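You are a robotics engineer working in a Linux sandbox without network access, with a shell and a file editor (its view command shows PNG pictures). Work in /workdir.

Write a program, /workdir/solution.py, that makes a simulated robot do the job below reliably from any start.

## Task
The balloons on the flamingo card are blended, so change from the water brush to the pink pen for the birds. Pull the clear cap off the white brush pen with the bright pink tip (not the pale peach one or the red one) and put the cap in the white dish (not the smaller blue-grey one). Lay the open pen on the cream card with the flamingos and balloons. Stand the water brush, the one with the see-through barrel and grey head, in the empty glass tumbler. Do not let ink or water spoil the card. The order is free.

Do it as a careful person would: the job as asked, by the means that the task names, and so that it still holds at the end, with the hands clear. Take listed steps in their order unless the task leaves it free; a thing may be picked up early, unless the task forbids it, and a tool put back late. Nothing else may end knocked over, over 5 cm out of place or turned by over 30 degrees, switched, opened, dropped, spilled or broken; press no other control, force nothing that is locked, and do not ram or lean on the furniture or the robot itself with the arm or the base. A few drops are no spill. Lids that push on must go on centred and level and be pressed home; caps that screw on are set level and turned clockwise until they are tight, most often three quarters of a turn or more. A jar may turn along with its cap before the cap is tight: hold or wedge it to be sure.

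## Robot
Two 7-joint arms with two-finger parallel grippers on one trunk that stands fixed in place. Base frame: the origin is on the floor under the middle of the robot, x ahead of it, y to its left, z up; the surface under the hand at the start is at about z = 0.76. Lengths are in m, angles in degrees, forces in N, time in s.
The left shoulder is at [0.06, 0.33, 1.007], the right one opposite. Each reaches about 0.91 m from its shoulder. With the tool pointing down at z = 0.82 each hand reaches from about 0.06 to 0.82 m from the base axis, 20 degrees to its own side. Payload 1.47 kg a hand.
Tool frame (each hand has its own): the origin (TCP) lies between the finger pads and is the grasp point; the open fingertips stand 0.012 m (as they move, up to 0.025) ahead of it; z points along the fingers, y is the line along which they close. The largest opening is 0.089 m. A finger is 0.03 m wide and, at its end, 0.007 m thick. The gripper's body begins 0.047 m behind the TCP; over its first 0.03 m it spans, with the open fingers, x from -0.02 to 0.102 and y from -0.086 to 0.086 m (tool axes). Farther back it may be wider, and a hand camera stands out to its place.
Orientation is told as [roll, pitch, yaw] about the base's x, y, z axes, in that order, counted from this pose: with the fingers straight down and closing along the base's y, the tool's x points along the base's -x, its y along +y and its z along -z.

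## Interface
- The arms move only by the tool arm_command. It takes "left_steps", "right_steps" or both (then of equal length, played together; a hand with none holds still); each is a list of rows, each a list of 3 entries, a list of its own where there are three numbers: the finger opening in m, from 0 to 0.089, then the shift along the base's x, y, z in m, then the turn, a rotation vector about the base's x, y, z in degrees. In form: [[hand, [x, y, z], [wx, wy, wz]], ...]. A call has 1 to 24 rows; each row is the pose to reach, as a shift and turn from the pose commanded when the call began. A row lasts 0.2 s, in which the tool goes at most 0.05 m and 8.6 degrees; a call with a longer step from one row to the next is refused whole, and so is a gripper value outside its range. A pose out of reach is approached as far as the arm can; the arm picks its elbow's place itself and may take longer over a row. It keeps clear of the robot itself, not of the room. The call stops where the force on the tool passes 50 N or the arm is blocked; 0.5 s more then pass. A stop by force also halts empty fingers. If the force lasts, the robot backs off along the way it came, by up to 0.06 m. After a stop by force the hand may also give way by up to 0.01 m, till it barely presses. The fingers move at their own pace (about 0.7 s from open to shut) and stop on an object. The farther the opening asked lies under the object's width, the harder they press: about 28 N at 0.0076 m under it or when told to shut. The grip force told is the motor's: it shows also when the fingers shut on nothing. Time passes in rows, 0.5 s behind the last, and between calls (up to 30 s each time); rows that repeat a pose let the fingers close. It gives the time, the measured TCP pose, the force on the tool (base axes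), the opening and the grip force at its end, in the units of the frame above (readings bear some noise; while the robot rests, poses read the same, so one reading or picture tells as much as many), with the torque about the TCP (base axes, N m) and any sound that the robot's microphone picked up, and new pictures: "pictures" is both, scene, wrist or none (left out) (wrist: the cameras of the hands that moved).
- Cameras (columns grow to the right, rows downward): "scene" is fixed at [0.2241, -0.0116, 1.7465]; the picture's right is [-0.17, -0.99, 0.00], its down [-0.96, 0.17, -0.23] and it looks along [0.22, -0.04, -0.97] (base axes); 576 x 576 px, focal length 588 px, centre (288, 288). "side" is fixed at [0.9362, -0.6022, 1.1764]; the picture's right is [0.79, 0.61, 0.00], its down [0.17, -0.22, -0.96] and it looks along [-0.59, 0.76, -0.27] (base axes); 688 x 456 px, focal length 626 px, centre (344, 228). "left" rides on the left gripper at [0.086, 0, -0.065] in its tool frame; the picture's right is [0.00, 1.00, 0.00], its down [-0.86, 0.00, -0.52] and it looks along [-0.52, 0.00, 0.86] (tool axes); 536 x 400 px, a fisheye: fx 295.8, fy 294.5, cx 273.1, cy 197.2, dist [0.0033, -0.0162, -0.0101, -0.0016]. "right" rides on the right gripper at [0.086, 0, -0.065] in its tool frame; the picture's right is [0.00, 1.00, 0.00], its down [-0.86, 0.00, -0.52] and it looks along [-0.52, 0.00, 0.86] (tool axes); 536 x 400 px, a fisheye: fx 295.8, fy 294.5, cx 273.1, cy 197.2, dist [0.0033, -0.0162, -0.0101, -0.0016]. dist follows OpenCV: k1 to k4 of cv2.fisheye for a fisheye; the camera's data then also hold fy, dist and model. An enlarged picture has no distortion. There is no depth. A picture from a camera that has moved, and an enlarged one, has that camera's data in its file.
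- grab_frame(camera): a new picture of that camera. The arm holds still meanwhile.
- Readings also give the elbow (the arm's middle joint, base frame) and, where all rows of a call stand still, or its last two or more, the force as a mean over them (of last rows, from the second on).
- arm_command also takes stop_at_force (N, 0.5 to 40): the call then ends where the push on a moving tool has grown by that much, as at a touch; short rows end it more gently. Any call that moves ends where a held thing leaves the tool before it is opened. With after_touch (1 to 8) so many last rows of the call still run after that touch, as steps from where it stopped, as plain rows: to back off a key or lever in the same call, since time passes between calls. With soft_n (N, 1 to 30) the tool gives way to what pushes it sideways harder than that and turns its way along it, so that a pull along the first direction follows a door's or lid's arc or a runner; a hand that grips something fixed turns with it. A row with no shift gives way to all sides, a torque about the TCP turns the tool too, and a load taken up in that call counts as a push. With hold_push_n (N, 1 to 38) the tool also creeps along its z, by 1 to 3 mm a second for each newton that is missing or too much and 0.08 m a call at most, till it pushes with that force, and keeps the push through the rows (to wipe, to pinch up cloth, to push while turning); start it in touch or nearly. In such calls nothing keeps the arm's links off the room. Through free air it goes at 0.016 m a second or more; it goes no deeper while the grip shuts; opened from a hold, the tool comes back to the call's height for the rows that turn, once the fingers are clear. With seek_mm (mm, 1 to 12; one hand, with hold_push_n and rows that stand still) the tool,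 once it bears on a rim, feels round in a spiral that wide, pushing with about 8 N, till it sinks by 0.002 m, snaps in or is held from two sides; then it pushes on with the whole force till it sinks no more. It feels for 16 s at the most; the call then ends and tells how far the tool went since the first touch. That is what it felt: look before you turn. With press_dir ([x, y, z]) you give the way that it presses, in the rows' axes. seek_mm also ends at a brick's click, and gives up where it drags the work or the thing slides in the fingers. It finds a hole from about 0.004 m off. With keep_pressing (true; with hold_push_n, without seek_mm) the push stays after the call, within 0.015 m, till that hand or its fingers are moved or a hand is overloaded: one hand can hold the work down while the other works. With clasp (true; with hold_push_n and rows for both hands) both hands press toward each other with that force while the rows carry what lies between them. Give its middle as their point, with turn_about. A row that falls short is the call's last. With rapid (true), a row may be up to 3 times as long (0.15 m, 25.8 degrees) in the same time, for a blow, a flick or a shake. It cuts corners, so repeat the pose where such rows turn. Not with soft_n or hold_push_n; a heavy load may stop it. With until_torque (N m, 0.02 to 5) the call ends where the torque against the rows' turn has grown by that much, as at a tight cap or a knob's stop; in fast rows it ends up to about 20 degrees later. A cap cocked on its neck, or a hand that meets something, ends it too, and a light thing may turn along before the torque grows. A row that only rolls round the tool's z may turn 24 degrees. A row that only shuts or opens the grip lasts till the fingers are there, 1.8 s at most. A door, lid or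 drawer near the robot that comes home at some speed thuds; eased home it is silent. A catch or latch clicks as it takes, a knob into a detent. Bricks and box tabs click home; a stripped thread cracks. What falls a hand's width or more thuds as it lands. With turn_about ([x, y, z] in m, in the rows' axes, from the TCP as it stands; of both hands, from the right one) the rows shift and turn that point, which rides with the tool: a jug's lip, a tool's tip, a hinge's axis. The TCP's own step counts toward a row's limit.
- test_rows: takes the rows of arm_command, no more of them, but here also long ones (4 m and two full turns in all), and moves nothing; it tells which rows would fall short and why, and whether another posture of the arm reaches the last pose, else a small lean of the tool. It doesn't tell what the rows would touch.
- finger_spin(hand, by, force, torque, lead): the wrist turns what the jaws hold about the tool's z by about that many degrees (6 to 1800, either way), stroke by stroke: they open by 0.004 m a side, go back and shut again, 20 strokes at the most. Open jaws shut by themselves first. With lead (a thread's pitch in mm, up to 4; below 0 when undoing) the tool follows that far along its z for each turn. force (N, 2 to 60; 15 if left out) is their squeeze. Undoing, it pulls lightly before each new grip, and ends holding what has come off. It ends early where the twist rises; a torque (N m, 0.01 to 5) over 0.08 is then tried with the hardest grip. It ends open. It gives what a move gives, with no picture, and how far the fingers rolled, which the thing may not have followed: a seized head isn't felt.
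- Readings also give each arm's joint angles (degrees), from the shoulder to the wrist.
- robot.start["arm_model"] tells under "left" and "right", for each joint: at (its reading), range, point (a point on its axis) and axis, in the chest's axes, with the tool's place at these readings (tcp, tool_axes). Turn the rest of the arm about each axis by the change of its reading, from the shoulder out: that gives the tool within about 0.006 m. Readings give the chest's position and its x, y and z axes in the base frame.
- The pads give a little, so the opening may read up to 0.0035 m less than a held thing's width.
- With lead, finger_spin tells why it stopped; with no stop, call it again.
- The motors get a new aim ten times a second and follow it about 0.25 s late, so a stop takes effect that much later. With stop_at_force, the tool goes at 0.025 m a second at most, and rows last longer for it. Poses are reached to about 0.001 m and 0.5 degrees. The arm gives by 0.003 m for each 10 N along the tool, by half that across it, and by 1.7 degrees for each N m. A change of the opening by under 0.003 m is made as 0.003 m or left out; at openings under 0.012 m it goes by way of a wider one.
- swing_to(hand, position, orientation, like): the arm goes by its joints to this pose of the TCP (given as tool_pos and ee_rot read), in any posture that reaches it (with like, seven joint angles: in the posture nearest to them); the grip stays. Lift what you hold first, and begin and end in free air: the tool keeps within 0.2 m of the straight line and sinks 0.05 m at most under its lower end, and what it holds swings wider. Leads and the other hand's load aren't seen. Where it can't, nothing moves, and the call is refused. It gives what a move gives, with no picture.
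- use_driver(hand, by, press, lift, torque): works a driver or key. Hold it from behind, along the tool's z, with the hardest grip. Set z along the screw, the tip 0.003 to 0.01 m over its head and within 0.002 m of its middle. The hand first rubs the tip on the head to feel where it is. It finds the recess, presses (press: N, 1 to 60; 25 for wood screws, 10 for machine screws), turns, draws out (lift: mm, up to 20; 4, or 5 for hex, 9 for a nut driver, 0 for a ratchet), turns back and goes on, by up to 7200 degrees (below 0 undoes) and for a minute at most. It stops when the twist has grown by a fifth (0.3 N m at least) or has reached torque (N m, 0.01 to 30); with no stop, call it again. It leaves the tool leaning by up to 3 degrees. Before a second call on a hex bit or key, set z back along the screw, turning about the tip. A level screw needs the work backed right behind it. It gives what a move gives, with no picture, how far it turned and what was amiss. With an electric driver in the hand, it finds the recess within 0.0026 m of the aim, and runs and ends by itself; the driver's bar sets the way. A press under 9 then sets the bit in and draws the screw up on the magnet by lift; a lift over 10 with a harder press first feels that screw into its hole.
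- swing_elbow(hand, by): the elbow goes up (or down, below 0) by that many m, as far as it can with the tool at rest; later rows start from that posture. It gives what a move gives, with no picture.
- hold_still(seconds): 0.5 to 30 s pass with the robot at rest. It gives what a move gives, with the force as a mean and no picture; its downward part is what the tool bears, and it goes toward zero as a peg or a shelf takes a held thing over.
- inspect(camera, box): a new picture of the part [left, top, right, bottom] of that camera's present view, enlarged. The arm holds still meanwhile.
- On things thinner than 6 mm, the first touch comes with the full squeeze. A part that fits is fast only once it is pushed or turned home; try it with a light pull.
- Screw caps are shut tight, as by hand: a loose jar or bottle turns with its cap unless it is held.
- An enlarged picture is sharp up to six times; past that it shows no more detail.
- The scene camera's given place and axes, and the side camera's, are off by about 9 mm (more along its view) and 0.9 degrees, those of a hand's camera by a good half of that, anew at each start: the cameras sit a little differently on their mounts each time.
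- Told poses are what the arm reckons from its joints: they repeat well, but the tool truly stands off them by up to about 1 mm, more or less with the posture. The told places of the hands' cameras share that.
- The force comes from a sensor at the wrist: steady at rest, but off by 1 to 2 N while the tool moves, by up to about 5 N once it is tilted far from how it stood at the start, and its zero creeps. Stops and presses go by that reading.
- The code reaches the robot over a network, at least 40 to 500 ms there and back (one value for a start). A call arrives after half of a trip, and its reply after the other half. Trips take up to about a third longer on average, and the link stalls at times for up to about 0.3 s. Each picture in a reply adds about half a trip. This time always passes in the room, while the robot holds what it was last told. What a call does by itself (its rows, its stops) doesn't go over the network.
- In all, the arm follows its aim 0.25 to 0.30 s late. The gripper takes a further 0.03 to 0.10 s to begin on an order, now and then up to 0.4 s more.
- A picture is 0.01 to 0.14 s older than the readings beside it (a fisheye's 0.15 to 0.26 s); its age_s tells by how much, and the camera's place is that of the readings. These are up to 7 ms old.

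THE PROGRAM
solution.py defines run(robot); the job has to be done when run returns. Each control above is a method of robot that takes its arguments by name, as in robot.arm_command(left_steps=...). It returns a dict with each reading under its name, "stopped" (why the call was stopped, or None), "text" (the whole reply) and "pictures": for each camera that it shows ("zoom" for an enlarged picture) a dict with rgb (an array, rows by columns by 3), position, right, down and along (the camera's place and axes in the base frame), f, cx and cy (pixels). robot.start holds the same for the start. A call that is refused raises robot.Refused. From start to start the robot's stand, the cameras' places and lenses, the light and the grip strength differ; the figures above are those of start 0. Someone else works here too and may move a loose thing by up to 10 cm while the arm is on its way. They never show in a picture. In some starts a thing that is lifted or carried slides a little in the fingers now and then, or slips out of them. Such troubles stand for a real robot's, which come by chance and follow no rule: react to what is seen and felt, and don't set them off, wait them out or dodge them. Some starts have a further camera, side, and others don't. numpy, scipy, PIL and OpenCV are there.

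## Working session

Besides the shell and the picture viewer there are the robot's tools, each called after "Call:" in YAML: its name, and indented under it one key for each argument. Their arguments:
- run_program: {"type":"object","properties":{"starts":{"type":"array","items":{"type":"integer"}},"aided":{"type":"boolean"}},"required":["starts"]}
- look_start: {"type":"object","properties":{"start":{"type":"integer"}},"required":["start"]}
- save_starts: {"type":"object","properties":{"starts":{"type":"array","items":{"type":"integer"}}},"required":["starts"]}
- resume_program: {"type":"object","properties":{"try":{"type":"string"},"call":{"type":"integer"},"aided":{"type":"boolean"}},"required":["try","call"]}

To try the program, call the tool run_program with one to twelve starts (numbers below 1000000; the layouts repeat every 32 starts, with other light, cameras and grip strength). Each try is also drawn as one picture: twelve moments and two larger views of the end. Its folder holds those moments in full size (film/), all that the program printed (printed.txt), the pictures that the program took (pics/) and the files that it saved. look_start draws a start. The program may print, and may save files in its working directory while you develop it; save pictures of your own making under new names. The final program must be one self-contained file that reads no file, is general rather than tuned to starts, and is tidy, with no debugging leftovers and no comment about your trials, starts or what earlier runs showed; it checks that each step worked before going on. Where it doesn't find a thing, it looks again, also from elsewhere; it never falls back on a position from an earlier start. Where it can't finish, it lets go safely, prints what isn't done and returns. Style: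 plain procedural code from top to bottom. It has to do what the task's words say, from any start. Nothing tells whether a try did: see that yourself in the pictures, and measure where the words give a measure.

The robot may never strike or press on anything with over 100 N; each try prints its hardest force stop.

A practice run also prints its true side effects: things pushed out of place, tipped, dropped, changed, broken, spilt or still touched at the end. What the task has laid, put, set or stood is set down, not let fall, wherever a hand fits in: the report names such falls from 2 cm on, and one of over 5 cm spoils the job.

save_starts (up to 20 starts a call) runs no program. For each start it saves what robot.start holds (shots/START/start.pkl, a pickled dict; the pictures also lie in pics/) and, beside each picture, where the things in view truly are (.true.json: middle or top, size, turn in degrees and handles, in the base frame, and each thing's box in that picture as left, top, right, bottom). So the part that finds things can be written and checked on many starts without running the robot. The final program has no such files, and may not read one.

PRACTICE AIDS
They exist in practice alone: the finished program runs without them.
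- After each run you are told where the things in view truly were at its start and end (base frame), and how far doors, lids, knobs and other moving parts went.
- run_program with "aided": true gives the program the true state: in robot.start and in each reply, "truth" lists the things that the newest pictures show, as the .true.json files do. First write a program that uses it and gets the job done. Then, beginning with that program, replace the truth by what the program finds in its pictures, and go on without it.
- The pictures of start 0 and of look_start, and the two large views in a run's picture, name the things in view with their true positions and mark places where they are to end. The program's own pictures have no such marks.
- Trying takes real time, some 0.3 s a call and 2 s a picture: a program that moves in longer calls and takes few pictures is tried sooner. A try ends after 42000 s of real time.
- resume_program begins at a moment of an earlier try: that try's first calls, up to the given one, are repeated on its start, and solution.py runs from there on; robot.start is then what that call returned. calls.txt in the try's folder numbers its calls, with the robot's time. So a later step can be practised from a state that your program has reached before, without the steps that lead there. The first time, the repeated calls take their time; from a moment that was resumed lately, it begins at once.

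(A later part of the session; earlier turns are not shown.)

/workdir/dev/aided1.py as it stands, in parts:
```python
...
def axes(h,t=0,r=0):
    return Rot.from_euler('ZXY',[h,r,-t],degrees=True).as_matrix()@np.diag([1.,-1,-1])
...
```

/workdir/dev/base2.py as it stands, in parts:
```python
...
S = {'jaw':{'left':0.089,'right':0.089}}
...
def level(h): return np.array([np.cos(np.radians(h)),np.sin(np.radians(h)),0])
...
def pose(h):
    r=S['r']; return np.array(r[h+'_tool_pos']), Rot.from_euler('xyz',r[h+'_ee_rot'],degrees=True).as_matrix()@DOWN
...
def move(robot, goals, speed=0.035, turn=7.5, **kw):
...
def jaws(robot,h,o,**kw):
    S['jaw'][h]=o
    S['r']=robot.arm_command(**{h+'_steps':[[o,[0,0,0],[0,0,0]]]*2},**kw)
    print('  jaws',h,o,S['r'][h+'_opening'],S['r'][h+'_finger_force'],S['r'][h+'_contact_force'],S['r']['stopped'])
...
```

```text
open [('pen', [0.774, 0.102, 0.77], 90, -180.0), ('card', [0.769, 0.102, 0.765], None, None), ('cap', [0.39, 0.036, 0.81], 88, 106.0)]
  t 79.8 left err [-0.2 -0.   0.4] [ 7.7 20.   0. ] F [-0.5, 0.4, 0.0] o 0.016 0.1 [ 171.  -59. -129.   70.  -62.   58.   57.]
off [('pen', [0.774, 0.102, 0.77], 90, -166.0), ('card', [0.769, 0.102, 0.765], None, None), ('cap', [0.39, 0.036, 0.81], 88, 106.0)]
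  t 82.6 left err [ 0.8  0.6 -0.3] [-0.2 -0.  -0.3] F [-0.4, 0.2, 0.3] o 0.016 0.0 [115. -29. -91. 105. -30.  76.  31.]
  t 86.2 left err [-0.3 -1.2 -0.6] [39.8  0.1  0.1] F [-0.3, -0.1, 0.4] o 0.016 0.1 [ 54. -41. -68. 120. -38.  80.  40.]
  t 90.2 right err [ 0.6 -1.  -0.4] [54.1 24.7 -0.1] F [-0.2, 0.2, 0.6] o 0.0116 23.8 [ 70.  63. -32.  56.  37.  44. -16.]
over dish [('pen', [0.774, 0.102, 0.77], 90, -166.0), ('cap', [0.527, 0.312, 0.822], 87, 141.0)]
  t 91.3 right err [-0.3  0.7 -0.5] [54.1 25.3 -0.1] F [-0.4, 0.7, 0.7] o 0.0116 24.4 [ 70.  63. -32.  57.  38.  43. -16.]
over dish [('pen', [0.774, 0.102, 0.77], 90, -166.0), ('cap', [0.526, 0.314, 0.822], 88, 142.0)]
   EXTRA ["stopped in row 4 (right hand): the force on the tool changed by as much as was asked; the commanded pose now lies on the row's l
  t 98.3 right err [-0.3  0.2 10.6] [54.  25.2  0. ] F [-0.1, 0.8, 1.2] o 0.0116 24.4 [ 70.  66. -29.  57.  38.  39. -17.]
down [('cap', [0.526, 0.313, 0.778], 88, 142.0)]
[0.5247 0.3102 0.7956]
  jaws right 0.02 0.0196 0.1 [-0.8, -0.5, 2.3] None
open [('cap', [0.526, 0.313, 0.772], 91, 146.0)]
  t 101.9 right err [-0.2 -0.6 -0.2] [54.  24.8  0. ] F [-0.1, 0.5, 0.2] o 0.0196 0.0 [ 70.  60. -31.  55.  34.  47. -14.]
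off [('pen', [0.774, 0.102, 0.77], 90, -166.0), ('cap', [0.526, 0.313, 0.772], 91, 146.0)]
  t 105.2 right err [ 0.5  0.9 -0.2] [39.8  0.1  0.2] F [0.0, 0.6, 0.8] o 0.0196 0.2 [ 97.  -1. -53. 109.  -1.  72.   5.]
end [('pen', [0.774, 0.102, 0.77], 90, -166.0), ('cap', [0.526, 0.313, 0.772], 91, 146.0), ('brush', [0.525, -0.091, 0.82], 0, -90.0)]

start 9: the program ran to its end; ended at 94 s after 52 calls; force stops 0; side effects: none; picture: runs/007_start9/film.png
truly, at the start (base frame, m): foxglove brush pen middle [0.434, 0.094, 0.765], turned -90.0 degrees; flamingo card middle [0.769, 0.052, 0.765], its own corners [[0.707, 0.085, 0.765], [0.718, 0.003, 0.765], [0.83, 0.019, 0.765], [0.819, 0.1, 0.765]], 100% lying open; water brush middle [0.665, -0.055, 0.813], turned -90.0 degrees; tumbler middle [0.525, -0.14, 0.806], turned -90.0 degrees; pen cap middle [0.38, 0.105, 0.766], turned -90.0 degrees; bead dish middle [0.525, 0.26, 0.776], turned -90.0 degrees; brush head middle [0.665, -0.055, 0.881], turned -90.0 degrees; pen cap middle [0.686, 0.196, 0.771], turned -105.0 degrees; pen cap middle [0.696, 0.15, 0.771], turned -103.0 degrees
truly, at the end (base frame, m): foxglove brush pen middle [0.77, 0.052, 0.77], turned -177.0 degrees; flamingo card middle [0.769, 0.052, 0.765], its own corners [[0.707, 0.085, 0.765], [0.718, 0.003, 0.765], [0.83, 0.019, 0.765], [0.819, 0.1, 0.765]], 100% lying open; water brush middle [0.525, -0.14, 0.82], turned -92.0 degrees; tumbler middle [0.525, -0.14, 0.806], turned -90.0 degrees; brush head middle [0.525, -0.14, 0.888], turned -92.0 degrees; gift box lid middle [0.685, 0.48, 0.788], turned -94.0 degrees; gift box middle [0.685, 0.48, 0.776], turned -94.0 degrees; bead dish middle [0.525, 0.26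, 0.776], turned -90.0 degrees; pen cap middle [0.531, 0.259, 0.772], turned -51.0 degrees; pen cap middle [0.696, 0.15, 0.771], turned -103.0 degrees; blue card middle [0.685, 0.335, 0.76], its own corners [[0.626, 0.372, 0.76], [0.631, 0.29, 0.76], [0.744, 0.298, 0.76], [0.739, 0.38, 0.76]], 100% lying open; pen cap middle [0.686, 0.196, 0.771], turned -105.0 degrees; blank white card middle [0.667, -0.216, 0.765], its own corners [[0.625, -0.272, 0.765], [0.707, -0.273, 0.765], [0.709, -0.16, 0.765], [0.627, -0.159, 0.765]], 100% lying open; pen cap middle [0.703, 0.204, 0.771], turned 72.0 degrees; rubber stamp middle [0.805, 0.56, 0.772], turned -86.0 degrees
11.0)]
  t 65.5 left err [ 0.1  0.2 -0.5] [ 7.4 19.7 -0.2] F [0.1, -0.4, -0.4] o 0.0101 28.5 [ 38.  56. -22.  65.  10.  45.  28.]
over card [('pen', [0.771, 0.052, 0.805], 91, 66.0), ('cap', [0.39, -0.018, 0.808], 88, 111.0)]
  t 68.1 left err [-0.3  0.1  0.4] [ 8.  20.3  0.3] F [0.2, -0.4, -0.4] o 0.0101 28.2 [ 38.  58. -22.  66.  10.  41.  30.]
down [('pen', [0.77, 0.052, 0.772], 91, 74.0), ('card', [0.769, 0.052, 0.765], None, None), ('cap', [0.39, -0.018, 0.808], 88, 111.0)]
  jaws left 0.016 0.0156 0.0 [0.1, -0.5, -0.2] None
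open [('pen', [0.77, 0.052, 0.77], 90, -177.0), ('card', [0.769, 0.052, 0.765], None, None), ('cap', [0.39, -0.018, 0.808], 88, 111.0)]
  t 71.3 left err [ 0.1 -0.4  0.4] [ 7.6 20.   0. ] F [0.4, -0.7, -0.6] o 0.0156 0.1 [ 38.  54. -22.  65.   9.  47.  29.]
off [('pen', [0.77, 0.052, 0.77], 90, -177.0), ('card', [0.769, 0.052, 0.765], None, None), ('cap', [0.39, -0.018, 0.808], 88, 111.0)]
  t 74.2 left err [0.2 0.2 0.1] [-0.3 -0.1 -0.5] F [0.0, 0.2, 0.0] o 0.0156 0.1 [ 34.   4. -25. 107.   2.  69.   7.]
  t 76.8 left err [-0.4  0.1 -0.1] [40.2 -0.   0.2] F [-0.1, -0.4, -0.4] o 0.0156 0.2 [ 16. -15. -44. 122. -11.  69.  18.]
  t 80.7 right err [1.1 0.3 0.6] [51.9 25.1 -0.3] F [0.8, 0.4, 0.5] o 0.0123 28.3 [ 75.  54. -34.  74.  42.  37. -22.]
over dish [('pen', [0.77, 0.052, 0.77], 90, -177.0), ('cap', [0.528, 0.262, 0.822], 88, 140.0)]
  t 81.6 right err [-0.7  0.2  0.5] [51.8 25.1 -0.2] F [0.7, 0.3, 0.2] o 0.0123 27.9 [ 75.  54. -34.  75.  42.  36. -22.]
over dish [('pen', [0.77, 0.052, 0.77], 90, -177.0), ('cap', [0.526, 0.262, 0.822], 88, 140.0)]
   EXTRA ["stopped in row 3 (right hand): the force on the tool changed by as much as was asked; the commanded pose now lies on the row's l
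  t 88.1 right err [ 0.2  0.1 10.7] [51.8 24.9  0.2] F [0.8, 0.6, 0.7] o 0.0123 27.8 [ 73.  58. -31.  74.  43.  33. -24.]
down [('cap', [0.527, 0.262, 0.778], 88, 140.0)]
[0.5252 0.2601 0.7957]
  jaws right 0.02 0.0199 0.1 [1.0, 0.9, 0.2] None
open [('cap', [0.531, 0.259, 0.772], 91, -52.0)]
  t 91.1 right err [ 0.   0.1 -0.3] [52.1 25.2 -0.1] F [0.9, 0.8, 0.3] o 0.0199 0.0 [ 74.  50. -34.  74.  38.  40. -20.]
off [('pen', [0.77, 0.052, 0.77], 90, -177.0), ('cap', [0.531, 0.259, 0.772], 91, -51.0)]
  t 94.0 right err [-0.2 -0.9  0.2] [39.6 -0.2  0. ] F [0.2, 0.1, 0.0] o 0.0199 0.0 [102.  -2. -58. 109.  -1.  72.   6.]
end [('pen', [0.77, 0.052, 0.77], 90, -177.0), ('cap', [0.531, 0.259, 0.772], 91, -51.0), ('brush', [0.525, -0.14, 0.82], 0, -92.0)]

start 10: the program ran to its end; ended at 88 s after 52 calls; force stops 0; side effects: none; picture: runs/007_start10/film.png
truly, at the start (base frame, m): foxglove brush pen middle [0.384, 0.094, 0.765], turned -90.0 degrees; flamingo card middle [0.719, 0.052, 0.765], its own corners [[0.657, 0.085, 0.765], [0.668, 0.004, 0.765], [0.78, 0.019, 0.765], [0.769, 0.1, 0.765]], 100% lying open; water brush middle [0.615, -0.055, 0.813], turned -90.0 degrees; tumbler middle [0.475, -0.14, 0.806], turned -90.0 degrees; brush head middle [0.615, -0.055, 0.881], turned -90.0 degrees; bead dish middle [0.475, 0.26, 0.776], turned -90.0 degrees; pen cap middle [0.33, 0.105, 0.766], turned -90.0 degrees; blank white card middle [0.617, -0.216, 0.765], its own corners [[0.575, -0.272, 0.765], [0.657, -0.273, 0.765], [0.659, -0.16, 0.765], [0.577, -0.159, 0.765]], 100% lying open; pen cap middle [0.636, 0.196, 0.771], turned -105.0 degrees; pen cap middle [0.646, 0.15, 0.771], turned -103.0 degrees; pen cap middle [0.653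, 0.204, 0.771], turned 72.0 degrees; blue card middle [0.635, 0.335, 0.76], its own corners [[0.576, 0.372, 0.76], [0.581, 0.29, 0.76], [0.694, 0.298, 0.76], [0.689, 0.38, 0.76]], 100% lying open; sponge middle [0.63, -0.375, 0.776]; harbour brush pen middle [0.688, 0.18, 0.77], turned -105.0 degrees; terry cloth middle [0.744, -0.118, 0.772], its own corners [[0.756, -0.023, 0.768], [0.729, -0.169, 0.768], [0.731, -0.252, 0.772], [0.704, -0.041, 0.781]], 52% lying open; lagoon brush pen middle [0.706, 0.188, 0.77], turned 72.0 degrees
truly, at the end (base frame, m): foxglove brush pen middle [0.72, 0.052, 0.77], turned -177.0 degrees; flamingo card middle [0.719, 0.052, 0.765], its own corners [[0.658, 0.086, 0.765], [0.668, 0.004, 0.765], [0.781, 0.019, 0.765], [0.77, 0.101, 0.765]], 100% lying open; water brush middle [0.476, -0.14, 0.82], turned -92.0 degrees; tumbler middle [0.475, -0.14, 0.806], turned -90.0 degrees; brush head middle [0.476, -0.14, 0.888], turned -92.0 degrees; gift box lid middle [0.635, 0.48, 0.788], turned -94.0 degrees; gift box middle [0.635, 0.48, 0.776], turned -94.0 degrees; bead dish middle [0.475, 0.26, 0.776], turned -90.0 degrees; pen cap middle [0.477, 0.262, 0.772], turned 146.0 degrees; pen cap middle [0.646, 0.15, 0.771], turned -103.0 degrees; blue card middle [0.635, 0.335, 0.76], its own corners [[0.576, 0.372, 0.76], [0.581, 0.29, 0.76], [0.694, 0.298, 0.76], [0.689, 0.38, 0.76]], 100% lying open; pen cap middle [0.636, 0.196, 0.771], turned -105.0 degrees; blank white card middle [0.617, -0.216, 0.765], its own corners [[0.575, -0.272, 0.765], [0.657, -0.273, 0.765], [0.659, -0.16, 0.765], [0.577, -0.159, 0.765]], 100% lying open; rubber stamp middle [0.755, 0.56, 0.772], turned -86.0 degrees; pen cap middle [0.653, 0.204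, 0.771], turned 72.0 degrees; rubber stamp middle [0.755, 0.485, 0.772], turned -91.0 degrees
87, 110.0)]
  t 61.8 left err [-0.5  0.4  0.6] [ 7.9 19.9  0.3] F [0.2, -0.4, 0.5] o 0.0101 27.6 [ 35.  44. -12.  84.  -5.  37.  39.]
over card [('pen', [0.719, 0.053, 0.806], 91, 83.0), ('cap', [0.341, -0.017, 0.81], 87, 110.0)]
  t 64.2 left err [ 0.3  0.2 -1. ] [ 7.9 19.9 -0.2] F [-0.2, -0.3, 0.5] o 0.0101 27.5 [ 35.  47. -12.  84.  -5.  33.  40.]
down [('pen', [0.72, 0.052, 0.771], 91, 85.0), ('card', [0.719, 0.052, 0.765], None, None), ('cap', [0.341, -0.017, 0.81], 87, 110.0)]
  jaws left 0.016 0.0155 0.1 [-0.1, -0.1, 0.4] None
open [('pen', [0.72, 0.052, 0.77], 90, -177.0), ('card', [0.719, 0.052, 0.765], None, None), ('cap', [0.341, -0.017, 0.81], 87, 110.0)]
  t 67.2 left err [ 0.1 -0.   1. ] [ 7.9 20.1  0.1] F [0.0, -0.5, 0.4] o 0.0155 0.1 [ 35.  42. -12.  83.  -5.  39.  39.]
off [('pen', [0.72, 0.052, 0.77], 90, -177.0), ('card', [0.719, 0.052, 0.765], None, None), ('cap', [0.341, -0.017, 0.81], 87, 110.0)]
  t 69.8 left err [-0.3 -0.5 -0.4] [-0.2  0.2 -0.1] F [0.1, -0.3, 0.2] o 0.0155 0.0 [ 21.   4. -12. 107.   1.  69.   8.]
  t 72.3 left err [0.3 0.4 0.1] [40.3 -0.1 -0.2] F [-0.2, -0.1, 0.0] o 0.0155 0.1 [ -0. -12. -29. 122.  -6.  68.  14.]
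  t 76.1 right err [-0.2 -0.4 -0.1] [54.8 24.8 -0.3] F [0.2, 0.4, 0.7] o 0.012 28.3 [ 89.  54. -47.  84.  56.  39. -31.]
over dish [('pen', [0.72, 0.052, 0.77], 90, -177.0), ('cap', [0.477, 0.261, 0.823], 87, 142.0)]
  t 76.9 right err [0.3 0.1 0.2] [55.3 25.1  0.3] F [0.7, 0.3, 0.2] o 0.012 27.2 [ 88.  53. -46.  84.  56.  38. -32.]
over dish [('pen', [0.72, 0.052, 0.77], 90, -177.0), ('cap', [0.477, 0.262, 0.823], 88, 143.0)]
   EXTRA ["stopped in row 3 (right hand): the force on the tool changed by as much as was asked; the commanded pose now lies on the row's l
  t 83.0 right err [-0.1  0.3 11.1] [54.8 25.1  0.2] F [0.1, 0.7, 1.0] o 0.012 27.8 [ 86.  57. -42.  83.  59.  34. -33.]
down [('cap', [0.477, 0.262, 0.779], 88, 142.0)]
[0.4749 0.2603 0.7961]
  jaws right 0.02 0.0204 0.0 [0.4, 0.5, 0.7] None
open [('cap', [0.477, 0.262, 0.772], 91, 146.0)]
  t 85.8 right err [-0.5  0.5  0.2] [54.9 25.1  0.2] F [0.3, 0.4, 0.5] o 0.0204 0.0 [ 89.  49. -47.  83.  51.  41. -28.]
off [('pen', [0.72, 0.052, 0.77], 90, -177.0), ('cap', [0.477, 0.262, 0.772], 91, 146.0)]
  t 88.2 right err [ 0.  -0.7 -0.6] [39.8  0.5 -0.1] F [0.3, 0.4, 0.1] o 0.0204 0.0 [133.  18. -98. 109.  18.  74. -10.]
end [('pen', [0.72, 0.052, 0.77], 90, -177.0), ('cap', [0.477, 0.262, 0.772], 91, 146.0), ('brush', [0.476, -0.14, 0.82], 0, -92.0)]

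start 11: the program ran to its end; ended at 91 s after 52 calls; force stops 0; side effects: none; picture: runs/007_start11/film.png
truly, at the start (base frame, m): foxglove brush pen middle [0.434, 0.044, 0.765], turned -90.0 degrees; flamingo card middle [0.769, 0.002, 0.765], its own corners [[0.707, 0.035, 0.765], [0.718, -0.047, 0.765], [0.83, -0.031, 0.765], [0.819, 0.05, 0.765]], 100% lying open; water brush middle [0.665, -0.105, 0.813], turned -90.0 degrees; tumbler middle [0.525, -0.19, 0.806], turned -90.0 degrees; pen cap middle [0.38, 0.055, 0.766], turned -90.0 degrees; bead dish middle [0.525, 0.21, 0.776], turned -90.0 degrees; brush head middle [0.665, -0.105, 0.881], turned -90.0 degrees
truly, at the end (base frame, m): foxglove brush pen middle [0.769, 0.002, 0.77], turned -166.0 degrees; flamingo card middle [0.769, 0.002, 0.765], its own corners [[0.707, 0.035, 0.765], [0.718, -0.047, 0.765], [0.83, -0.031, 0.765], [0.819, 0.05, 0.765]], 100% lying open; water brush middle [0.526, -0.19, 0.82], turned -93.0 degrees; tumbler middle [0.525, -0.19, 0.806], turned -90.0 degrees; brush head middle [0.526, -0.19, 0.888], turned -93.0 degrees; bead dish middle [0.525, 0.21, 0.776], turned -90.0 degrees; pen cap middle [0.526, 0.213, 0.772], turned 141.0 degrees; gift box lid middle [0.685, 0.43, 0.788], turned -94.0 degrees; gift box middle [0.685, 0.43, 0.776], turned -94.0 degrees; pen cap middle [0.696, 0.1, 0.771], turned -103.0 degrees; pen cap middle [0.686, 0.146, 0.771], turned -105.0 degrees; pen cap middle [0.703, 0.154, 0.771], turned 72.0 degrees; melon brush pen middle [0.749, 0.086, 0.77], turned -103.0 degrees; blue card middle [0.685, 0.285, 0.76], its own corners [[0.626, 0.322, 0.76], [0.631, 0.24, 0.76], [0.744, 0.248, 0.76],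 [0.739, 0.33, 0.76]], 100% lying open; harbour brush pen middle [0.739, 0.13, 0.77], turned -105.0 degrees; measuring jug middle [0.82, 0.68, 0.832], turned 10.0 degrees
left err [ 0.2 -0.3  0. ] [ 7.4 20.  -0.2] F [-1.0, -0.3, -0.4] o 0.01 27.8 [ 43.  64. -32.  52.  21.  52.  29.]
over card [('pen', [0.77, 0.002, 0.806], 90, 104.0), ('cap', [0.391, -0.064, 0.81], 88, 106.0)]
  t 65.9 left err [-0.5  0.4 -0.6] [ 7.4 19.9 -0.2] F [-1.0, 0.0, -0.2] o 0.01 27.7 [ 43.  67. -31.  53.  21.  49.  29.]
down [('pen', [0.769, 0.002, 0.772], 90, 104.0), ('card', [0.769, 0.002, 0.765], None, None), ('cap', [0.391, -0.064, 0.81], 88, 106.0)]
  jaws left 0.016 0.0159 0.0 [-1.0, 0.0, 0.1] None
open [('pen', [0.769, 0.002, 0.77], 90, -166.0), ('card', [0.769, 0.002, 0.765], None, None), ('cap', [0.391, -0.064, 0.81], 88, 106.0)]
  t 69.2 left err [-0.1 -0.   0.7] [ 8.  19.9  0.3] F [-0.8, -0.1, -0.6] o 0.0159 0.1 [ 43.  63. -32.  50.  19.  55.  30.]
off [('pen', [0.769, 0.002, 0.77], 90, -166.0), ('card', [0.769, 0.002, 0.765], None, None), ('cap', [0.391, -0.064, 0.81], 88, 106.0)]
  t 72.1 left err [-1.  -0.3 -1.3] [-0.2  0.5  0. ] F [-0.5, 0.6, -0.4] o 0.0159 0.1 [ 51.   5. -43. 108.   3.  68.   6.]
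  t 74.7 left err [ 1.3 -0.6  1.2] [39.9 -0.3 -0.2] F [0.3, 0.1, 0.2] o 0.0159 0.1 [ 34. -20. -58. 121. -18.  71.  23.]
  t 78.5 right err [ 0.4 -0.9  0.5] [49.1 25.  -0. ] F [0.2, 0.2, 0.5] o 0.0116 27.5 [ 80.  49. -40.  87.  49.  34. -29.]
over dish [('pen', [0.769, 0.002, 0.77], 90, -166.0), ('cap', [0.526, 0.211, 0.823], 88, 137.0)]
  t 79.3 right err [-0.4  0.5 -0.7] [49.7 25.   0. ] F [-0.4, 0.2, -0.1] o 0.0116 27.6 [ 80.  49. -39.  87.  49.  34. -29.]
over dish [('pen', [0.769, 0.002, 0.77], 90, -166.0), ('cap', [0.525, 0.213, 0.822], 88, 137.0)]
   EXTRA ["stopped in row 3 (right hand): the force on the tool changed by as much as was asked; the commanded pose now lies on the row's l
  t 85.6 right err [-0.1  0.2 11.6] [49.1 25.  -0. ] F [-0.2, -0.2, 0.4] o 0.0116 27.7 [ 79.  53. -37.  87.  54.  30. -32.]
down [('cap', [0.525, 0.213, 0.779], 88, 137.0)]
[0.5249 0.2102 0.7966]
  jaws right 0.02 0.0196 0.0 [-0.2, 0.2, 0.0] None
open [('cap', [0.526, 0.213, 0.772], 91, 141.0)]
  t 88.4 right err [-0.4  0.2  0.1] [49.1 25.   0.1] F [0.0, 0.1, -0.2] o 0.0196 0.1 [ 82.  46. -43.  87.  46.  38. -26.]
off [('pen', [0.769, 0.002, 0.77], 90, -166.0), ('cap', [0.526, 0.213, 0.772], 91, 141.0)]
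  t 91.0 right err [ 1.1  0.3 -0.5] [40.2 -0.  -0.2] F [0.5, 0.4, 0.5] o 0.0196 0.0 [126.  -4. -80. 109.  -4.  72.   7.]
end [('pen', [0.769, 0.002, 0.77], 90, -166.0), ('cap', [0.526, 0.213, 0.772], 91, 141.0), ('brush', [0.526, -0.19, 0.82], 0, -93.0)]

start 12: the program ran to its end; ended at 101 s after 52 calls; force stops 0; side effects: none; picture: runs/007_start12/film.png
truly, at the start (base frame, m): foxglove brush pen middle [0.384, 0.044, 0.765], turned -90.0 degrees; flamingo card middle [0.719, 0.002, 0.765], its own corners [[0.657, 0.035, 0.765], [0.668, -0.047, 0.765], [0.78, -0.031, 0.765], [0.769, 0.05, 0.765]], 100% lying open; water brush middle [0.615, -0.105, 0.813], turned -90.0 degrees; tumbler middle [0.475, -0.19, 0.806], turned -90.0 degrees; pen cap middle [0.33, 0.055, 0.766], turned -90.0 degrees; bead dish middle [0.475, 0.21, 0.776], turned -90.0 degrees; brush head middle [0.615, -0.105, 0.881], turned -90.0 degrees; blank white card middle [0.617, -0.266, 0.765], its own corners [[0.575, -0.322, 0.765], [0.657, -0.323, 0.765], [0.659, -0.21, 0.765], [0.577, -0.209, 0.765]], 100% lying open; pen cap middle [0.636, 0.146, 0.771], turned -105.0 degrees; pen cap middle [0.646, 0.1, 0.771], turned -103.0 degrees
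truly, at the end (base frame, m): foxglove brush pen middle [0.72, 0.001, 0.77], turned -171.0 degrees; flamingo card middle [0.719, 0.002, 0.765], its own corners [[0.657, 0.035, 0.765], [0.668, -0.047, 0.765], [0.78, -0.031, 0.765], [0.769, 0.05, 0.765]], 100% lying open; water brush middle [0.476, -0.19, 0.82], turned -93.0 degrees; tumbler middle [0.475, -0.19, 0.806], turned -90.0 degrees; brush head middle [0.476, -0.19, 0.888], turned -93.0 degrees; gift box lid middle [0.635, 0.43, 0.788], turned -94.0 degrees; bead dish middle [0.475, 0.21, 0.776], turned -90.0 degrees; pen cap middle [0.477, 0.212, 0.772], turned 144.0 degrees; gift box middle [0.635, 0.43, 0.776], turned -94.0 degrees; pen cap middle [0.646, 0.1, 0.771], turned -103.0 degrees; pen cap middle [0.636, 0.146, 0.771], turned -105.0 degrees; pen cap middle [0.653, 0.154, 0.771], turned 72.0 degrees; measuring jug middle [0.77, 0.68, 0.832], turned 10.0 degrees; melon brush pen middle [0.699, 0.086, 0.77], turned -103.0 degrees; rubber stamp middle [0.755, 0.51, 0.772], turned -86.0 degrees; harbour brush pen middle [0.689, 0.13, 0.77], turned -105.0 degrees
 71.0 left err [-0.4 -0.2  1.3] [ 7.4 19.9  0.2] F [0.1, 0.3, 0.0] o 0.0099 26.9 [ 44.  50. -21.  75.   5.  42.  37.]
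over card [('pen', [0.72, 0.002, 0.807], 91, 80.0), ('cap', [0.341, -0.066, 0.809], 88, 112.0)]
  t 73.8 left err [ 0.3 -0.6 -0.4] [ 7.9 20.   0.2] F [0.3, 0.0, 0.2] o 0.0099 26.6 [ 44.  54. -21.  75.   5.  39.  38.]
down [('pen', [0.72, 0.001, 0.772], 91, 81.0), ('card', [0.719, 0.002, 0.765], None, None), ('cap', [0.341, -0.066, 0.809], 88, 112.0)]
  jaws left 0.016 0.0161 0.1 [0.2, 0.3, 0.0] None
open [('pen', [0.72, 0.001, 0.77], 90, -171.0), ('card', [0.719, 0.002, 0.765], None, None), ('cap', [0.341, -0.066, 0.809], 88, 112.0)]
  t 77.4 left err [-0.1  0.5  0.1] [ 7.4 20.2 -0.1] F [0.2, 0.2, -0.2] o 0.0161 0.0 [ 46.  48. -23.  75.   6.  43.  36.]
off [('pen', [0.72, 0.001, 0.77], 90, -171.0), ('card', [0.719, 0.002, 0.765], None, None), ('cap', [0.341, -0.066, 0.809], 88, 112.0)]
  t 80.4 left err [-0.2 -0.9 -0.1] [ 0.2 -0.1  0. ] F [0.0, -0.3, 0.3] o 0.0161 0.1 [ 35.   4. -26. 107.   2.  69.   8.]
  t 83.1 left err [0.7 1.1 0.4] [40.2 -0.2  0.1] F [0.3, 0.0, -0.1] o 0.0161 0.0 [ 16. -14. -44. 122. -10.  69.  17.]
  t 87.1 right err [ 0.  -0.2 -0.3] [52.2 25.2 -0.1] F [-1.9, -0.1, 0.4] o 0.0121 26.8 [ 79.  40. -30.  98.  38.  25. -24.]
over dish [('pen', [0.72, 0.001, 0.77], 90, -171.0), ('cap', [0.476, 0.212, 0.821], 89, 140.0)]
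  t 88.2 right err [ 0.2 -0.1  1. ] [52.6 24.7 -0.1] F [-1.8, -0.1, 0.3] o 0.0121 27.0 [ 79.  39. -30.  98.  38.  26. -25.]
over dish [('pen', [0.72, 0.001, 0.77], 90, -171.0), ('cap', [0.476, 0.212, 0.822], 88, 141.0)]
   EXTRA ["stopped in row 3 (right hand): the force on the tool changed by as much as was asked; the commanded pose now lies on the row's l
  t 95.0 right err [ 0.3  0.3 11. ] [52.6 25.2  0. ] F [-1.5, 0.0, 0.7] o 0.0121 27.0 [ 75.  44. -25.  98.  41.  20. -28.]
down [('cap', [0.477, 0.213, 0.777], 89, 141.0)]
[0.4753 0.2103 0.796 ]
  jaws right 0.02 0.0201 0.1 [-2.1, -0.4, 1.5] None
open [('cap', [0.477, 0.212, 0.772], 91, 144.0)]
  t 98.4 right err [-0.9 -0.4  0.5] [52.1 25.   0. ] F [-1.6, -0.3, 0.7] o 0.0201 0.1 [ 80.  35. -32.  98.  33.  29. -21.]
off [('pen', [0.72, 0.001, 0.77], 90, -171.0), ('cap', [0.477, 0.212, 0.772], 91, 144.0)]
  t 101.0 right err [ 0.9 -0.5 -0.4] [40.2  0.2  0.2] F [0.4, -0.3, -0.2] o 0.0201 0.1 [ 93.  -1. -49. 109.  -1.  71.   5.]
end [('pen', [0.72, 0.001, 0.77], 90, -171.0), ('cap', [0.477, 0.212, 0.772], 91, 144.0), ('brush', [0.476, -0.19, 0.82], 0, -93.0)]
```

```bash
cd /workdir; for d in runs/0{07,08,09,10,11,12,13,14,15,16,17,18}_*; do echo $d; grep -E "MOVED|EXTRA" $d/printed.txt | grep -v "changed by as much" | cut -c1-150; grep "^end" $d/printed.txt; done
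```

```text
runs/007_start1
   EXTRA ['heard: pop']
end [('pen', [0.769, 0.003, 0.77], 90, -165.0), ('cap', [0.527, 0.212, 0.772], 91, 140.0), ('brush', [0.525, -0.189, 0.82], 0, -94.0)]
runs/007_start10
   EXTRA ['heard: pop']
end [('pen', [0.72, 0.052, 0.77], 90, -177.0), ('cap', [0.477, 0.262, 0.772], 91, 146.0), ('brush', [0.476, -0.14, 0.82], 0, -92.0)]
runs/007_start11
   EXTRA ['heard: pop']
end [('pen', [0.769, 0.002, 0.77], 90, -166.0), ('cap', [0.526, 0.213, 0.772], 91, 141.0), ('brush', [0.526, -0.19, 0.82], 0, -93.0)]
runs/007_start12
   EXTRA ['heard: pop']
end [('pen', [0.72, 0.001, 0.77], 90, -171.0), ('cap', [0.477, 0.212, 0.772], 91, 144.0), ('brush', [0.476, -0.19, 0.82], 0, -93.0)]
runs/007_start2
   EXTRA ['heard: pop']
end [('pen', [0.719, 0.002, 0.77], 90, -167.0), ('cap', [0.478, 0.215, 0.772], 91, 144.0), ('brush', [0.476, -0.191, 0.82], 0, -94.0)]
runs/007_start3
   EXTRA ['heard: pop']
end [('pen', [0.769, 0.101, 0.77], 90, -161.0), ('cap', [0.527, 0.312, 0.772], 91, 146.0), ('brush', [0.525, -0.089, 0.82], 0, -91.0)]
runs/007_start4
   EXTRA ['stopped in row 4 (left hand): the held thing left the tool; the commanded pose is now the measured one']
MOVED down pen [0.564 0.312 0.81 ] [0.564, 0.313, 0.794] 136.0
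MOVED open pen [0.564 0.313 0.794] [0.569, 0.316, 0.788] 113.0
end [('pen', [0.569, 0.316, 0.788], 71, 113.0), ('cap', [0.538, 0.275, 0.806], 71, 113.0), ('brush', [0.525, -0.141, 0.82], 0, -92.0)]
runs/007_start5
   EXTRA ['heard: pop']
   EXTRA ['stopped in row 9 (right hand): the held thing left the tool; the commanded pose is now the measured one']
end [('pen', [0.719, 0.052, 0.77], 90, -161.0), ('cap', [0.416, 0.106, 0.765], 91, -71.0), ('brush', [0.475, -0.14, 0.82], 0, -92.0)]
runs/007_start6
   EXTRA ['heard: pop']
end [('pen', [0.777, 0.003, 0.77], 90, 158.0), ('cap', [0.527, 0.211, 0.772], 91, 140.0), ('brush', [0.522, -0.191, 0.82], 0, -93.0)]
runs/007_start7
   EXTRA ['heard: pop']
   EXTRA ['right : row 16 (row 16: joint 1 at its end (1 is at the shoulder); short by 0.011 m and 1.0 degrees)']
   EXTRA ['right : row 1 (row 1: joint 1 at its end (1 is at the shoulder); short by 0.011 m and 2.0 degrees)']
   EXTRA ['right : row 5 (row 5: joint 1 at its end (1 is at the shoulder); short by 0.003 m and 0.0 degrees)']
   EXTRA ['right : row 1 (row 1: joint 1 at its end (1 is at the shoulder); short by 0.015 m and 1.0 degrees)']
end [('pen', [0.718, -0.001, 0.77], 90, 175.0), ('cap', [0.48, 0.2, 0.772], 91, -53.0), ('brush', [0.476, -0.19, 0.82], 0, -93.0)]
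runs/007_start8
   EXTRA ['heard: pop']
end [('pen', [0.774, 0.102, 0.77], 90, -166.0), ('cap', [0.526, 0.313, 0.772], 91, 146.0), ('brush', [0.525, -0.091, 0.82], 0, -90.0)]
runs/007_start9
   EXTRA ['heard: pop']
end [('pen', [0.77, 0.052, 0.77], 90, -177.0), ('cap', [0.531, 0.259, 0.772], 91, -51.0), ('brush', [0.525, -0.14, 0.82], 0, -92.0)]
runs/008_*
runs/009_*
runs/010_*
runs/011_*
runs/012_*
runs/013_*
runs/014_*
runs/015_*
runs/016_*
runs/017_*
runs/018_*grep: runs/008_*/printed.txt: No such file or directory
grep: runs/008_*/printed.txt: No such file or directory
grep: runs/009_*/printed.txt: No such file or directory
grep: runs/009_*/printed.txt: No such file or directory
grep: runs/010_*/printed.txt: No such file or directory
grep: runs/010_*/printed.txt: No such file or directory
grep: runs/011_*/printed.txt: No such file or directory
grep: runs/011_*/printed.txt: No such file or directory
grep: runs/012_*/printed.txt: No such file or directory
grep: runs/012_*/printed.txt: No such file or directory
grep: runs/013_*/printed.txt: No such file or directory
grep: runs/013_*/printed.txt: No such file or directory
grep: runs/014_*/printed.txt: No such file or directory
grep: runs/014_*/printed.txt: No such file or directory
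grep: runs/015_*/printed.txt: No such file or directory
grep: runs/015_*/printed.txt: No such file or directory
grep: runs/016_*/printed.txt: No such file or directory
grep: runs/016_*/printed.txt: No such file or directory
grep: runs/017_*/printed.txt: No such file or directory
grep: runs/017_*/printed.txt: No such file or directory
grep: runs/018_*/printed.txt: No such file or directory
grep: runs/018_*/printed.txt: No such file or directory
```

```bash
cd /workdir
awk '/^grip /,/^apart/' runs/007_start4/printed.txt | grep -E "^(grip|lift|work|at cap|pull|apart|   EXTRA|  jaws)" | cut -c1-120;  for s in 6 8; do echo S$s; grep -E "^(grip|lift|work|at cap|pulled|apart|over glass|turned|down)" runs/007_start$s/printed.txt | cut -c1-62 | head -12; done; for s in 1 2 3 5 7 9 10 11 12; do grep "^pull " runs/007_start$s/printed.txt | cut -d' ' -f2 | tr '\n' ' '; echo; done
```

```text
grip [('pen', [0.434, 0.094, 0.766], 89, -91.0), ('cap', [0.38, 0.105, 0.766], 89, -91.0)]
lift [('pen', [0.434, 0.094, 0.806], 89, -89.0), ('cap', [0.38, 0.105, 0.807], 89, -89.0)]
work [('pen', [0.496, 0.092, 0.81], 89, 114.0), ('cap', [0.446, 0.069, 0.81], 89, 114.0)]
at cap [('pen', [0.496, 0.093, 0.809], 89, 114.0), ('cap', [0.446, 0.07, 0.81], 89, 114.0)]
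  jaws right 0.0 0.0124 27.5 [0.1, 0.4, 0.3] None
grip cap [('pen', [0.496, 0.093, 0.809], 90, 115.0), ('cap', [0.447, 0.069, 0.809], 90, 115.0)]
pull -2.1 [-1.5, -1.3, 0.6] None
pull -4.3 [-3.6, -2.1, 1.0] None
pull -5.7 [-4.8, -2.9, 1.6] None
pull -7.5 [-6.3, -3.7, 2.2] None
pull -8.6 [-7.4, -4.2, 2.7] None
pull -10.3 [-8.9, -4.4, 3.0] None
pulled [('pen', [0.449, 0.07, 0.811], 88, 110.0), ('cap', [0.4, 0.047, 0.814], 88, 110.0)]
   EXTRA ['stopped in row 4 (left hand): the held thing left the tool; the commanded pose is now the measured one']
apart [('pen', [0.443, 0.032, 0.798], 85, 79.0), ('cap', [0.395, 0.004, 0.803], 85, 79.0)]
S6
lift [('brush', [0.664, -0.106, 0.917], 1, -89.0), ('head', [0
over glass [('brush', [0.523, -0.19, 0.917], 1, -93.0), ('head
over glass [('brush', [0.524, -0.191, 0.918], 1, -93.0), ('hea
down [('brush', [0.523, -0.19, 0.82], 1, -93.0), ('head', [0.5
grip [('pen', [0.434, 0.044, 0.766], 89, -89.0), ('cap', [0.38
lift [('pen', [0.434, 0.044, 0.806], 89, -90.0), ('cap', [0.38
work [('pen', [0.497, 0.043, 0.809], 89, 113.0), ('cap', [0.44
at cap [('pen', [0.497, 0.043, 0.809], 89, 113.0), ('cap', [0.
grip cap [('pen', [0.497, 0.043, 0.809], 89, 112.0), ('cap', [
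pulled [('pen', [0.489, 0.04, 0.81], 91, 117.0), ('cap', [0.39
apart [('pen', [0.485, 0.051, 0.807], 91, -87.0), ('cap', [0.3
turned [('pen', [0.669, 0.06, 0.807], 91, 50.0), ('cap', [0.39
S8
lift [('brush', [0.664, -0.006, 0.917], 1, -90.0), ('head', [0
over glass [('brush', [0.524, -0.089, 0.918], 1, -90.0), ('hea
over glass [('brush', [0.525, -0.091, 0.917], 0, -91.0), ('hea
down [('brush', [0.525, -0.09, 0.82], 1, -90.0), ('head', [0.5
grip [('pen', [0.434, 0.145, 0.766], 89, -79.0), ('cap', [0.38
lift [('pen', [0.433, 0.145, 0.806], 89, -63.0), ('cap', [0.37
work [('pen', [0.496, 0.143, 0.81], 89, 112.0), ('cap', [0.445
at cap [('pen', [0.496, 0.143, 0.81], 89, 112.0), ('cap', [0.4
grip cap [('pen', [0.496, 0.143, 0.81], 89, 112.0), ('cap', [0
pulled [('pen', [0.493, 0.142, 0.81], 90, 115.0), ('cap', [0.3
apart [('pen', [0.488, 0.152, 0.808], 90, -171.0), ('cap', [0.
turned [('pen', [0.666, 0.159, 0.81], 90, -136.0), ('cap', [0.
-2.4 -3.9 -5.7 -7.4 -8.6 -10.6 
-2.6 -4.7 -6.8 -8.0 -9.3 -11.4 
-1.4 -3.8 -5.3 -7.0 -8.1 -10.1 
-2.7 -4.6 -5.4 -7.3 -8.6 -10.3 
-1.2 -3.3 -5.3 -6.4 -8.0 -8.9 
-3.5 -4.8 -6.3 -8.1 -9.6 -10.7 
-1.3 -3.6 -4.6 -6.5 -8.1 -9.4 
-1.0 -2.6 -4.5 -6.4 -7.5 -9.2 
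1.6 -0.9 -2.6 -4.3 -5.0 -6.4 
```

```bash
cd /workdir; sed -i 's/^T={}/T={}\nimport builtins\nLOG=open("log.txt","w",buffering=1)\ndef print(*a): builtins.print(*a,file=LOG)/' dev/base2.py; cat dev/base2.py > solution.py; cat >> solution.py <<'E'
def run(robot):
    S['r']=robot.start; a=level(-155); out=[]
    f0=np.dot(S['r']['right_contact_force'],a)
    for k in range(22):
        r=S['r']=robot.arm_command(right_steps=[[0,(a*0.002).tolist(),[0,0,0]]])
        pen=[t for t in r['truth'] if t['name'].startswith('fox')][0]
        out.append((round(float(np.dot(r['right_contact_force'],a)-f0),1),round(float(1000*np.dot(pen['centre']-pose('left')[0],a))),round(float(1000*np.dot(pose('right')[0]-pose('left')[0],a))),r.get('heard','')))
    builtins.print(out)
E
sed -n 26p runs/007_start4/calls.txt
```

```text
26 48.0 s arm_command
```

Call:
resume_program:
  try: "runs/007_start4"
  call: 26
  aided: true

```text
start 4: the program ran to its end; ended at 68 s after 22 calls; force stops 0; side effects: pen foxglove is still touched; pen foxglove/cap is still touched; picture: runs/008_start4/film.png
truly, at the start (base frame, m): foxglove brush pen middle [0.434, 0.094, 0.765], turned -90.0 degrees; flamingo card middle [0.769, 0.052, 0.765], its own corners [[0.707, 0.085, 0.765], [0.718, 0.003, 0.765], [0.83, 0.019, 0.765], [0.819, 0.1, 0.765]], 100% lying open; water brush middle [0.665, -0.055, 0.813], turned -90.0 degrees; tumbler middle [0.525, -0.14, 0.806], turned -90.0 degrees; brush head middle [0.665, -0.055, 0.881], turned -90.0 degrees; pen cap middle [0.38, 0.105, 0.766], turned -90.0 degrees; blank white card middle [0.667, -0.216, 0.765], its own corners [[0.625, -0.272, 0.765], [0.707, -0.273, 0.765], [0.709, -0.16, 0.765], [0.627, -0.159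, 0.765]], 100% lying open; sponge middle [0.68, -0.375, 0.776]; bead dish middle [0.525, 0.26, 0.776], turned -90.0 degrees
truly, at the end (base frame, m): foxglove brush pen middle [0.466, 0.078, 0.811], turned 109.0 degrees; flamingo card middle [0.769, 0.052, 0.765], its own corners [[0.707, 0.085, 0.765], [0.718, 0.003, 0.765], [0.83, 0.019, 0.765], [0.819, 0.1, 0.765]], 100% lying open; water brush middle [0.525, -0.141, 0.82], turned -92.0 degrees; tumbler middle [0.525, -0.14, 0.806], turned -90.0 degrees; pen cap middle [0.416, 0.055, 0.813], turned 110.0 degrees; bead dish middle [0.525, 0.26, 0.776], turned -90.0 degrees; pen cap middle [0.696, 0.15, 0.771], turned -103.0 degrees; pen cap middle [0.686, 0.196, 0.771], turned -105.0 degrees; brush head middle [0.525, -0.141, 0.888], turned -92.0 degrees; pen cap middle [0.703, 0.204, 0.771], turned 72.0 degrees; harbour brush pen middle [0.739, 0.18, 0.77], turned -105.0 degrees; melon brush pen middle [0.749, 0.136, 0.77], turned -103.0 degrees; lagoon brush pen middle [0.756, 0.187, 0.77], turned 72.0 degrees; blue card middle [0.685, 0.335, 0.76], its own corners [[0.626, 0.372, 0.76], [0.631, 0.29, 0.76], [0.744, 0.298, 0.76], [0.739, 0.38, 0.76]], 100% lying open; glass craft mat middle [0.8, -0.021, 0.762], turned -90.0 degrees; water brush cap middle [0.81, 0.265, 0.78], turned -90.0 degrees
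[(-1.8, 15, 74, ''), (-4.0, 15, 74, ''), (-5.4, 16, 74, ''), (-7.2, 16, 74, ''), (-8.4, 16, 74, ''), (-10.1, 16, 74, ''), (-11.7, 16, 74, ''), (-13.4, 16, 74, ''), (-14.4, 17, 74, ''), (-15.5, 17, 75, ''), (-16.1, 18, 76, ''), (-16.3, 19, 77, ''), (-16.1, 20, 79, ''), (-16.0, 22, 81, ''), (-16.1, 24, 83, ''), (-16.5, 25, 84, ''), (-16.9, 27, 86, ''), (-16.3, 30, 88, ''), (-17.1, 30, 89, ''), (-16.7, 33, 92, ''), (-16.7, 35, 93, ''), (-16.8, 37, 95, '')]
```

```bash
cd /workdir; cat dev/base2.py > solution.py; cat >> solution.py <<'E'
def run(robot):
    S['r']=robot.start; a=level(-155); out=[]
    S['jaw']={'left':0,'right':0}
    jaws(robot,'left',0.022)
    move(robot,{'left':(pose('left')[0]+axes(-155,0,30)[:,2]*0.008,None)},speed=0.004)
    jaws(robot,'left',0.0); out.append(S['r']['left_opening'])
    f0=np.dot(S['r']['right_contact_force'],a)
    for k in range(22):
        r=S['r']=robot.arm_command(right_steps=[[0,(a*0.002).tolist(),[0,0,0]]])
        pen=[t for t in r['truth'] if t['name'].startswith('fox')][0]
        out.append((round(float(np.dot(r['right_contact_force'],a)-f0),1),round(float(1000*np.dot(pen['centre']-pose('left')[0],a))),round(float(1000*np.dot(pose('right')[0]-pen['centre'],a))),r.get('heard','')))
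    builtins.print(out)
E
```

```text
(no output)
```

Call:
resume_program:
  try: "runs/007_start4"
  call: 26
  aided: true

```text
start 4: the program ran to its end; ended at 73 s after 25 calls; force stops 0; side effects: pen foxglove is still touched; pen foxglove/cap is still touched; picture: runs/009_start4/film.png
truly, at the start (base frame, m): foxglove brush pen middle [0.434, 0.094, 0.765], turned -90.0 degrees; flamingo card middle [0.769, 0.052, 0.765], its own corners [[0.707, 0.085, 0.765], [0.718, 0.003, 0.765], [0.83, 0.019, 0.765], [0.819, 0.1, 0.765]], 100% lying open; water brush middle [0.665, -0.055, 0.813], turned -90.0 degrees; tumbler middle [0.525, -0.14, 0.806], turned -90.0 degrees; brush head middle [0.665, -0.055, 0.881], turned -90.0 degrees; pen cap middle [0.38, 0.105, 0.766], turned -90.0 degrees; blank white card middle [0.667, -0.216, 0.765], its own corners [[0.625, -0.272, 0.765], [0.707, -0.273, 0.765], [0.709, -0.16, 0.765], [0.627, -0.159, 0.765]], 100% lying open; sponge middle [0.68, -0.375, 0.776]; bead dish middle [0.525, 0.26, 0.776], turned -90.0 degrees
truly, at the end (base frame, m): foxglove brush pen middle [0.496, 0.092, 0.809], turned 115.0 degrees; flamingo card middle [0.769, 0.052, 0.765], its own corners [[0.707, 0.085, 0.765], [0.718, 0.003, 0.765], [0.83, 0.019, 0.765], [0.819, 0.1, 0.765]], 100% lying open; water brush middle [0.525, -0.141, 0.82], turned -92.0 degrees; tumbler middle [0.525, -0.14, 0.806], turned -90.0 degrees; pen cap middle [0.408, 0.054, 0.808], turned 113.0 degrees; bead dish middle [0.525, 0.26, 0.776], turned -90.0 degrees; pen cap middle [0.696, 0.15, 0.771], turned -103.0 degrees; pen cap middle [0.686, 0.196, 0.771], turned -105.0 degrees; pen cap middle [0.703, 0.204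, 0.771], turned 72.0 degrees; brush head middle [0.525, -0.141, 0.888], turned -92.0 degrees; harbour brush pen middle [0.739, 0.18, 0.77], turned -105.0 degrees; melon brush pen middle [0.749, 0.136, 0.77], turned -103.0 degrees; lagoon brush pen middle [0.756, 0.187, 0.77], turned 72.0 degrees; blue card middle [0.685, 0.335, 0.76], its own corners [[0.626, 0.372, 0.76], [0.631, 0.29, 0.76], [0.744, 0.298, 0.76], [0.739, 0.38, 0.76]], 100% lying open; glass craft mat middle [0.8, -0.021, 0.762], turned -90.0 degrees; water brush cap middle [0.81, 0.265, 0.78], turned -90.0 degrees
[0.01, (-1.9, 16, 58, ''), (-3.3, 16, 58, ''), (-4.5, 16, 58, ''), (-6.3, 16, 58, ''), (-7.8, 16, 59, ''), (-9.6, 16, 58, ''), (-11.3, 16, 58, ''), (-12.4, 17, 58, ''), (-13.8, 16, 58, ''), (-15.7, 17, 58, ''), (-16.8, 16, 59, ''), (-18.2, 17, 58, ''), (-18.9, 17, 59, ''), (0.0, 16, 84, 'pop'), (0.2, 16, 86, ''), (-0.0, 16, 88, ''), (-0.1, 16, 90, ''), (0.0, 16, 92, ''), (-0.1, 16, 94, ''), (0.2, 16, 96, ''), (0.3, 16, 98, ''), (0.1, 16, 100, '')]
```

```bash
cd /workdir
cat dev/base2.py > solution.py; cat >> solution.py <<'E'
def run(robot):
    S['r']=robot.start; a=level(-155); out=[]
    S['jaw']={'left':0,'right':0}
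    jaws(robot,'left',0.022)
    move(robot,{'left':(pose('left')[0]+axes(-155,0,30)[:,2]*0.008-0.015*a,None)},speed=0.004)
    jaws(robot,'left',0.0); out.append(S['r']['left_opening'])
    f0=np.dot(S['r']['right_contact_force'],a)
    for k in range(14):
        r=S['r']=robot.arm_command(right_steps=[[0,(-a*0.002).tolist(),[0,0,0]]],left_steps=[[0,(a*0.002).tolist(),[0,0,0]]])
        pen=[t for t in r['truth'] if t['name'].startswith('fox')][0]
        out.append((round(float(np.dot(r['right_contact_force'],a)-f0),1),round(float(1000*np.dot(pen['centre']-pose('left')[0],a))),round(float(1000*np.dot(pose('right')[0]-pen['centre'],a)))))
        if r['stopped']: out.append(r['stopped']); break
    builtins.print(out)
E
```

```text
(no output)
```

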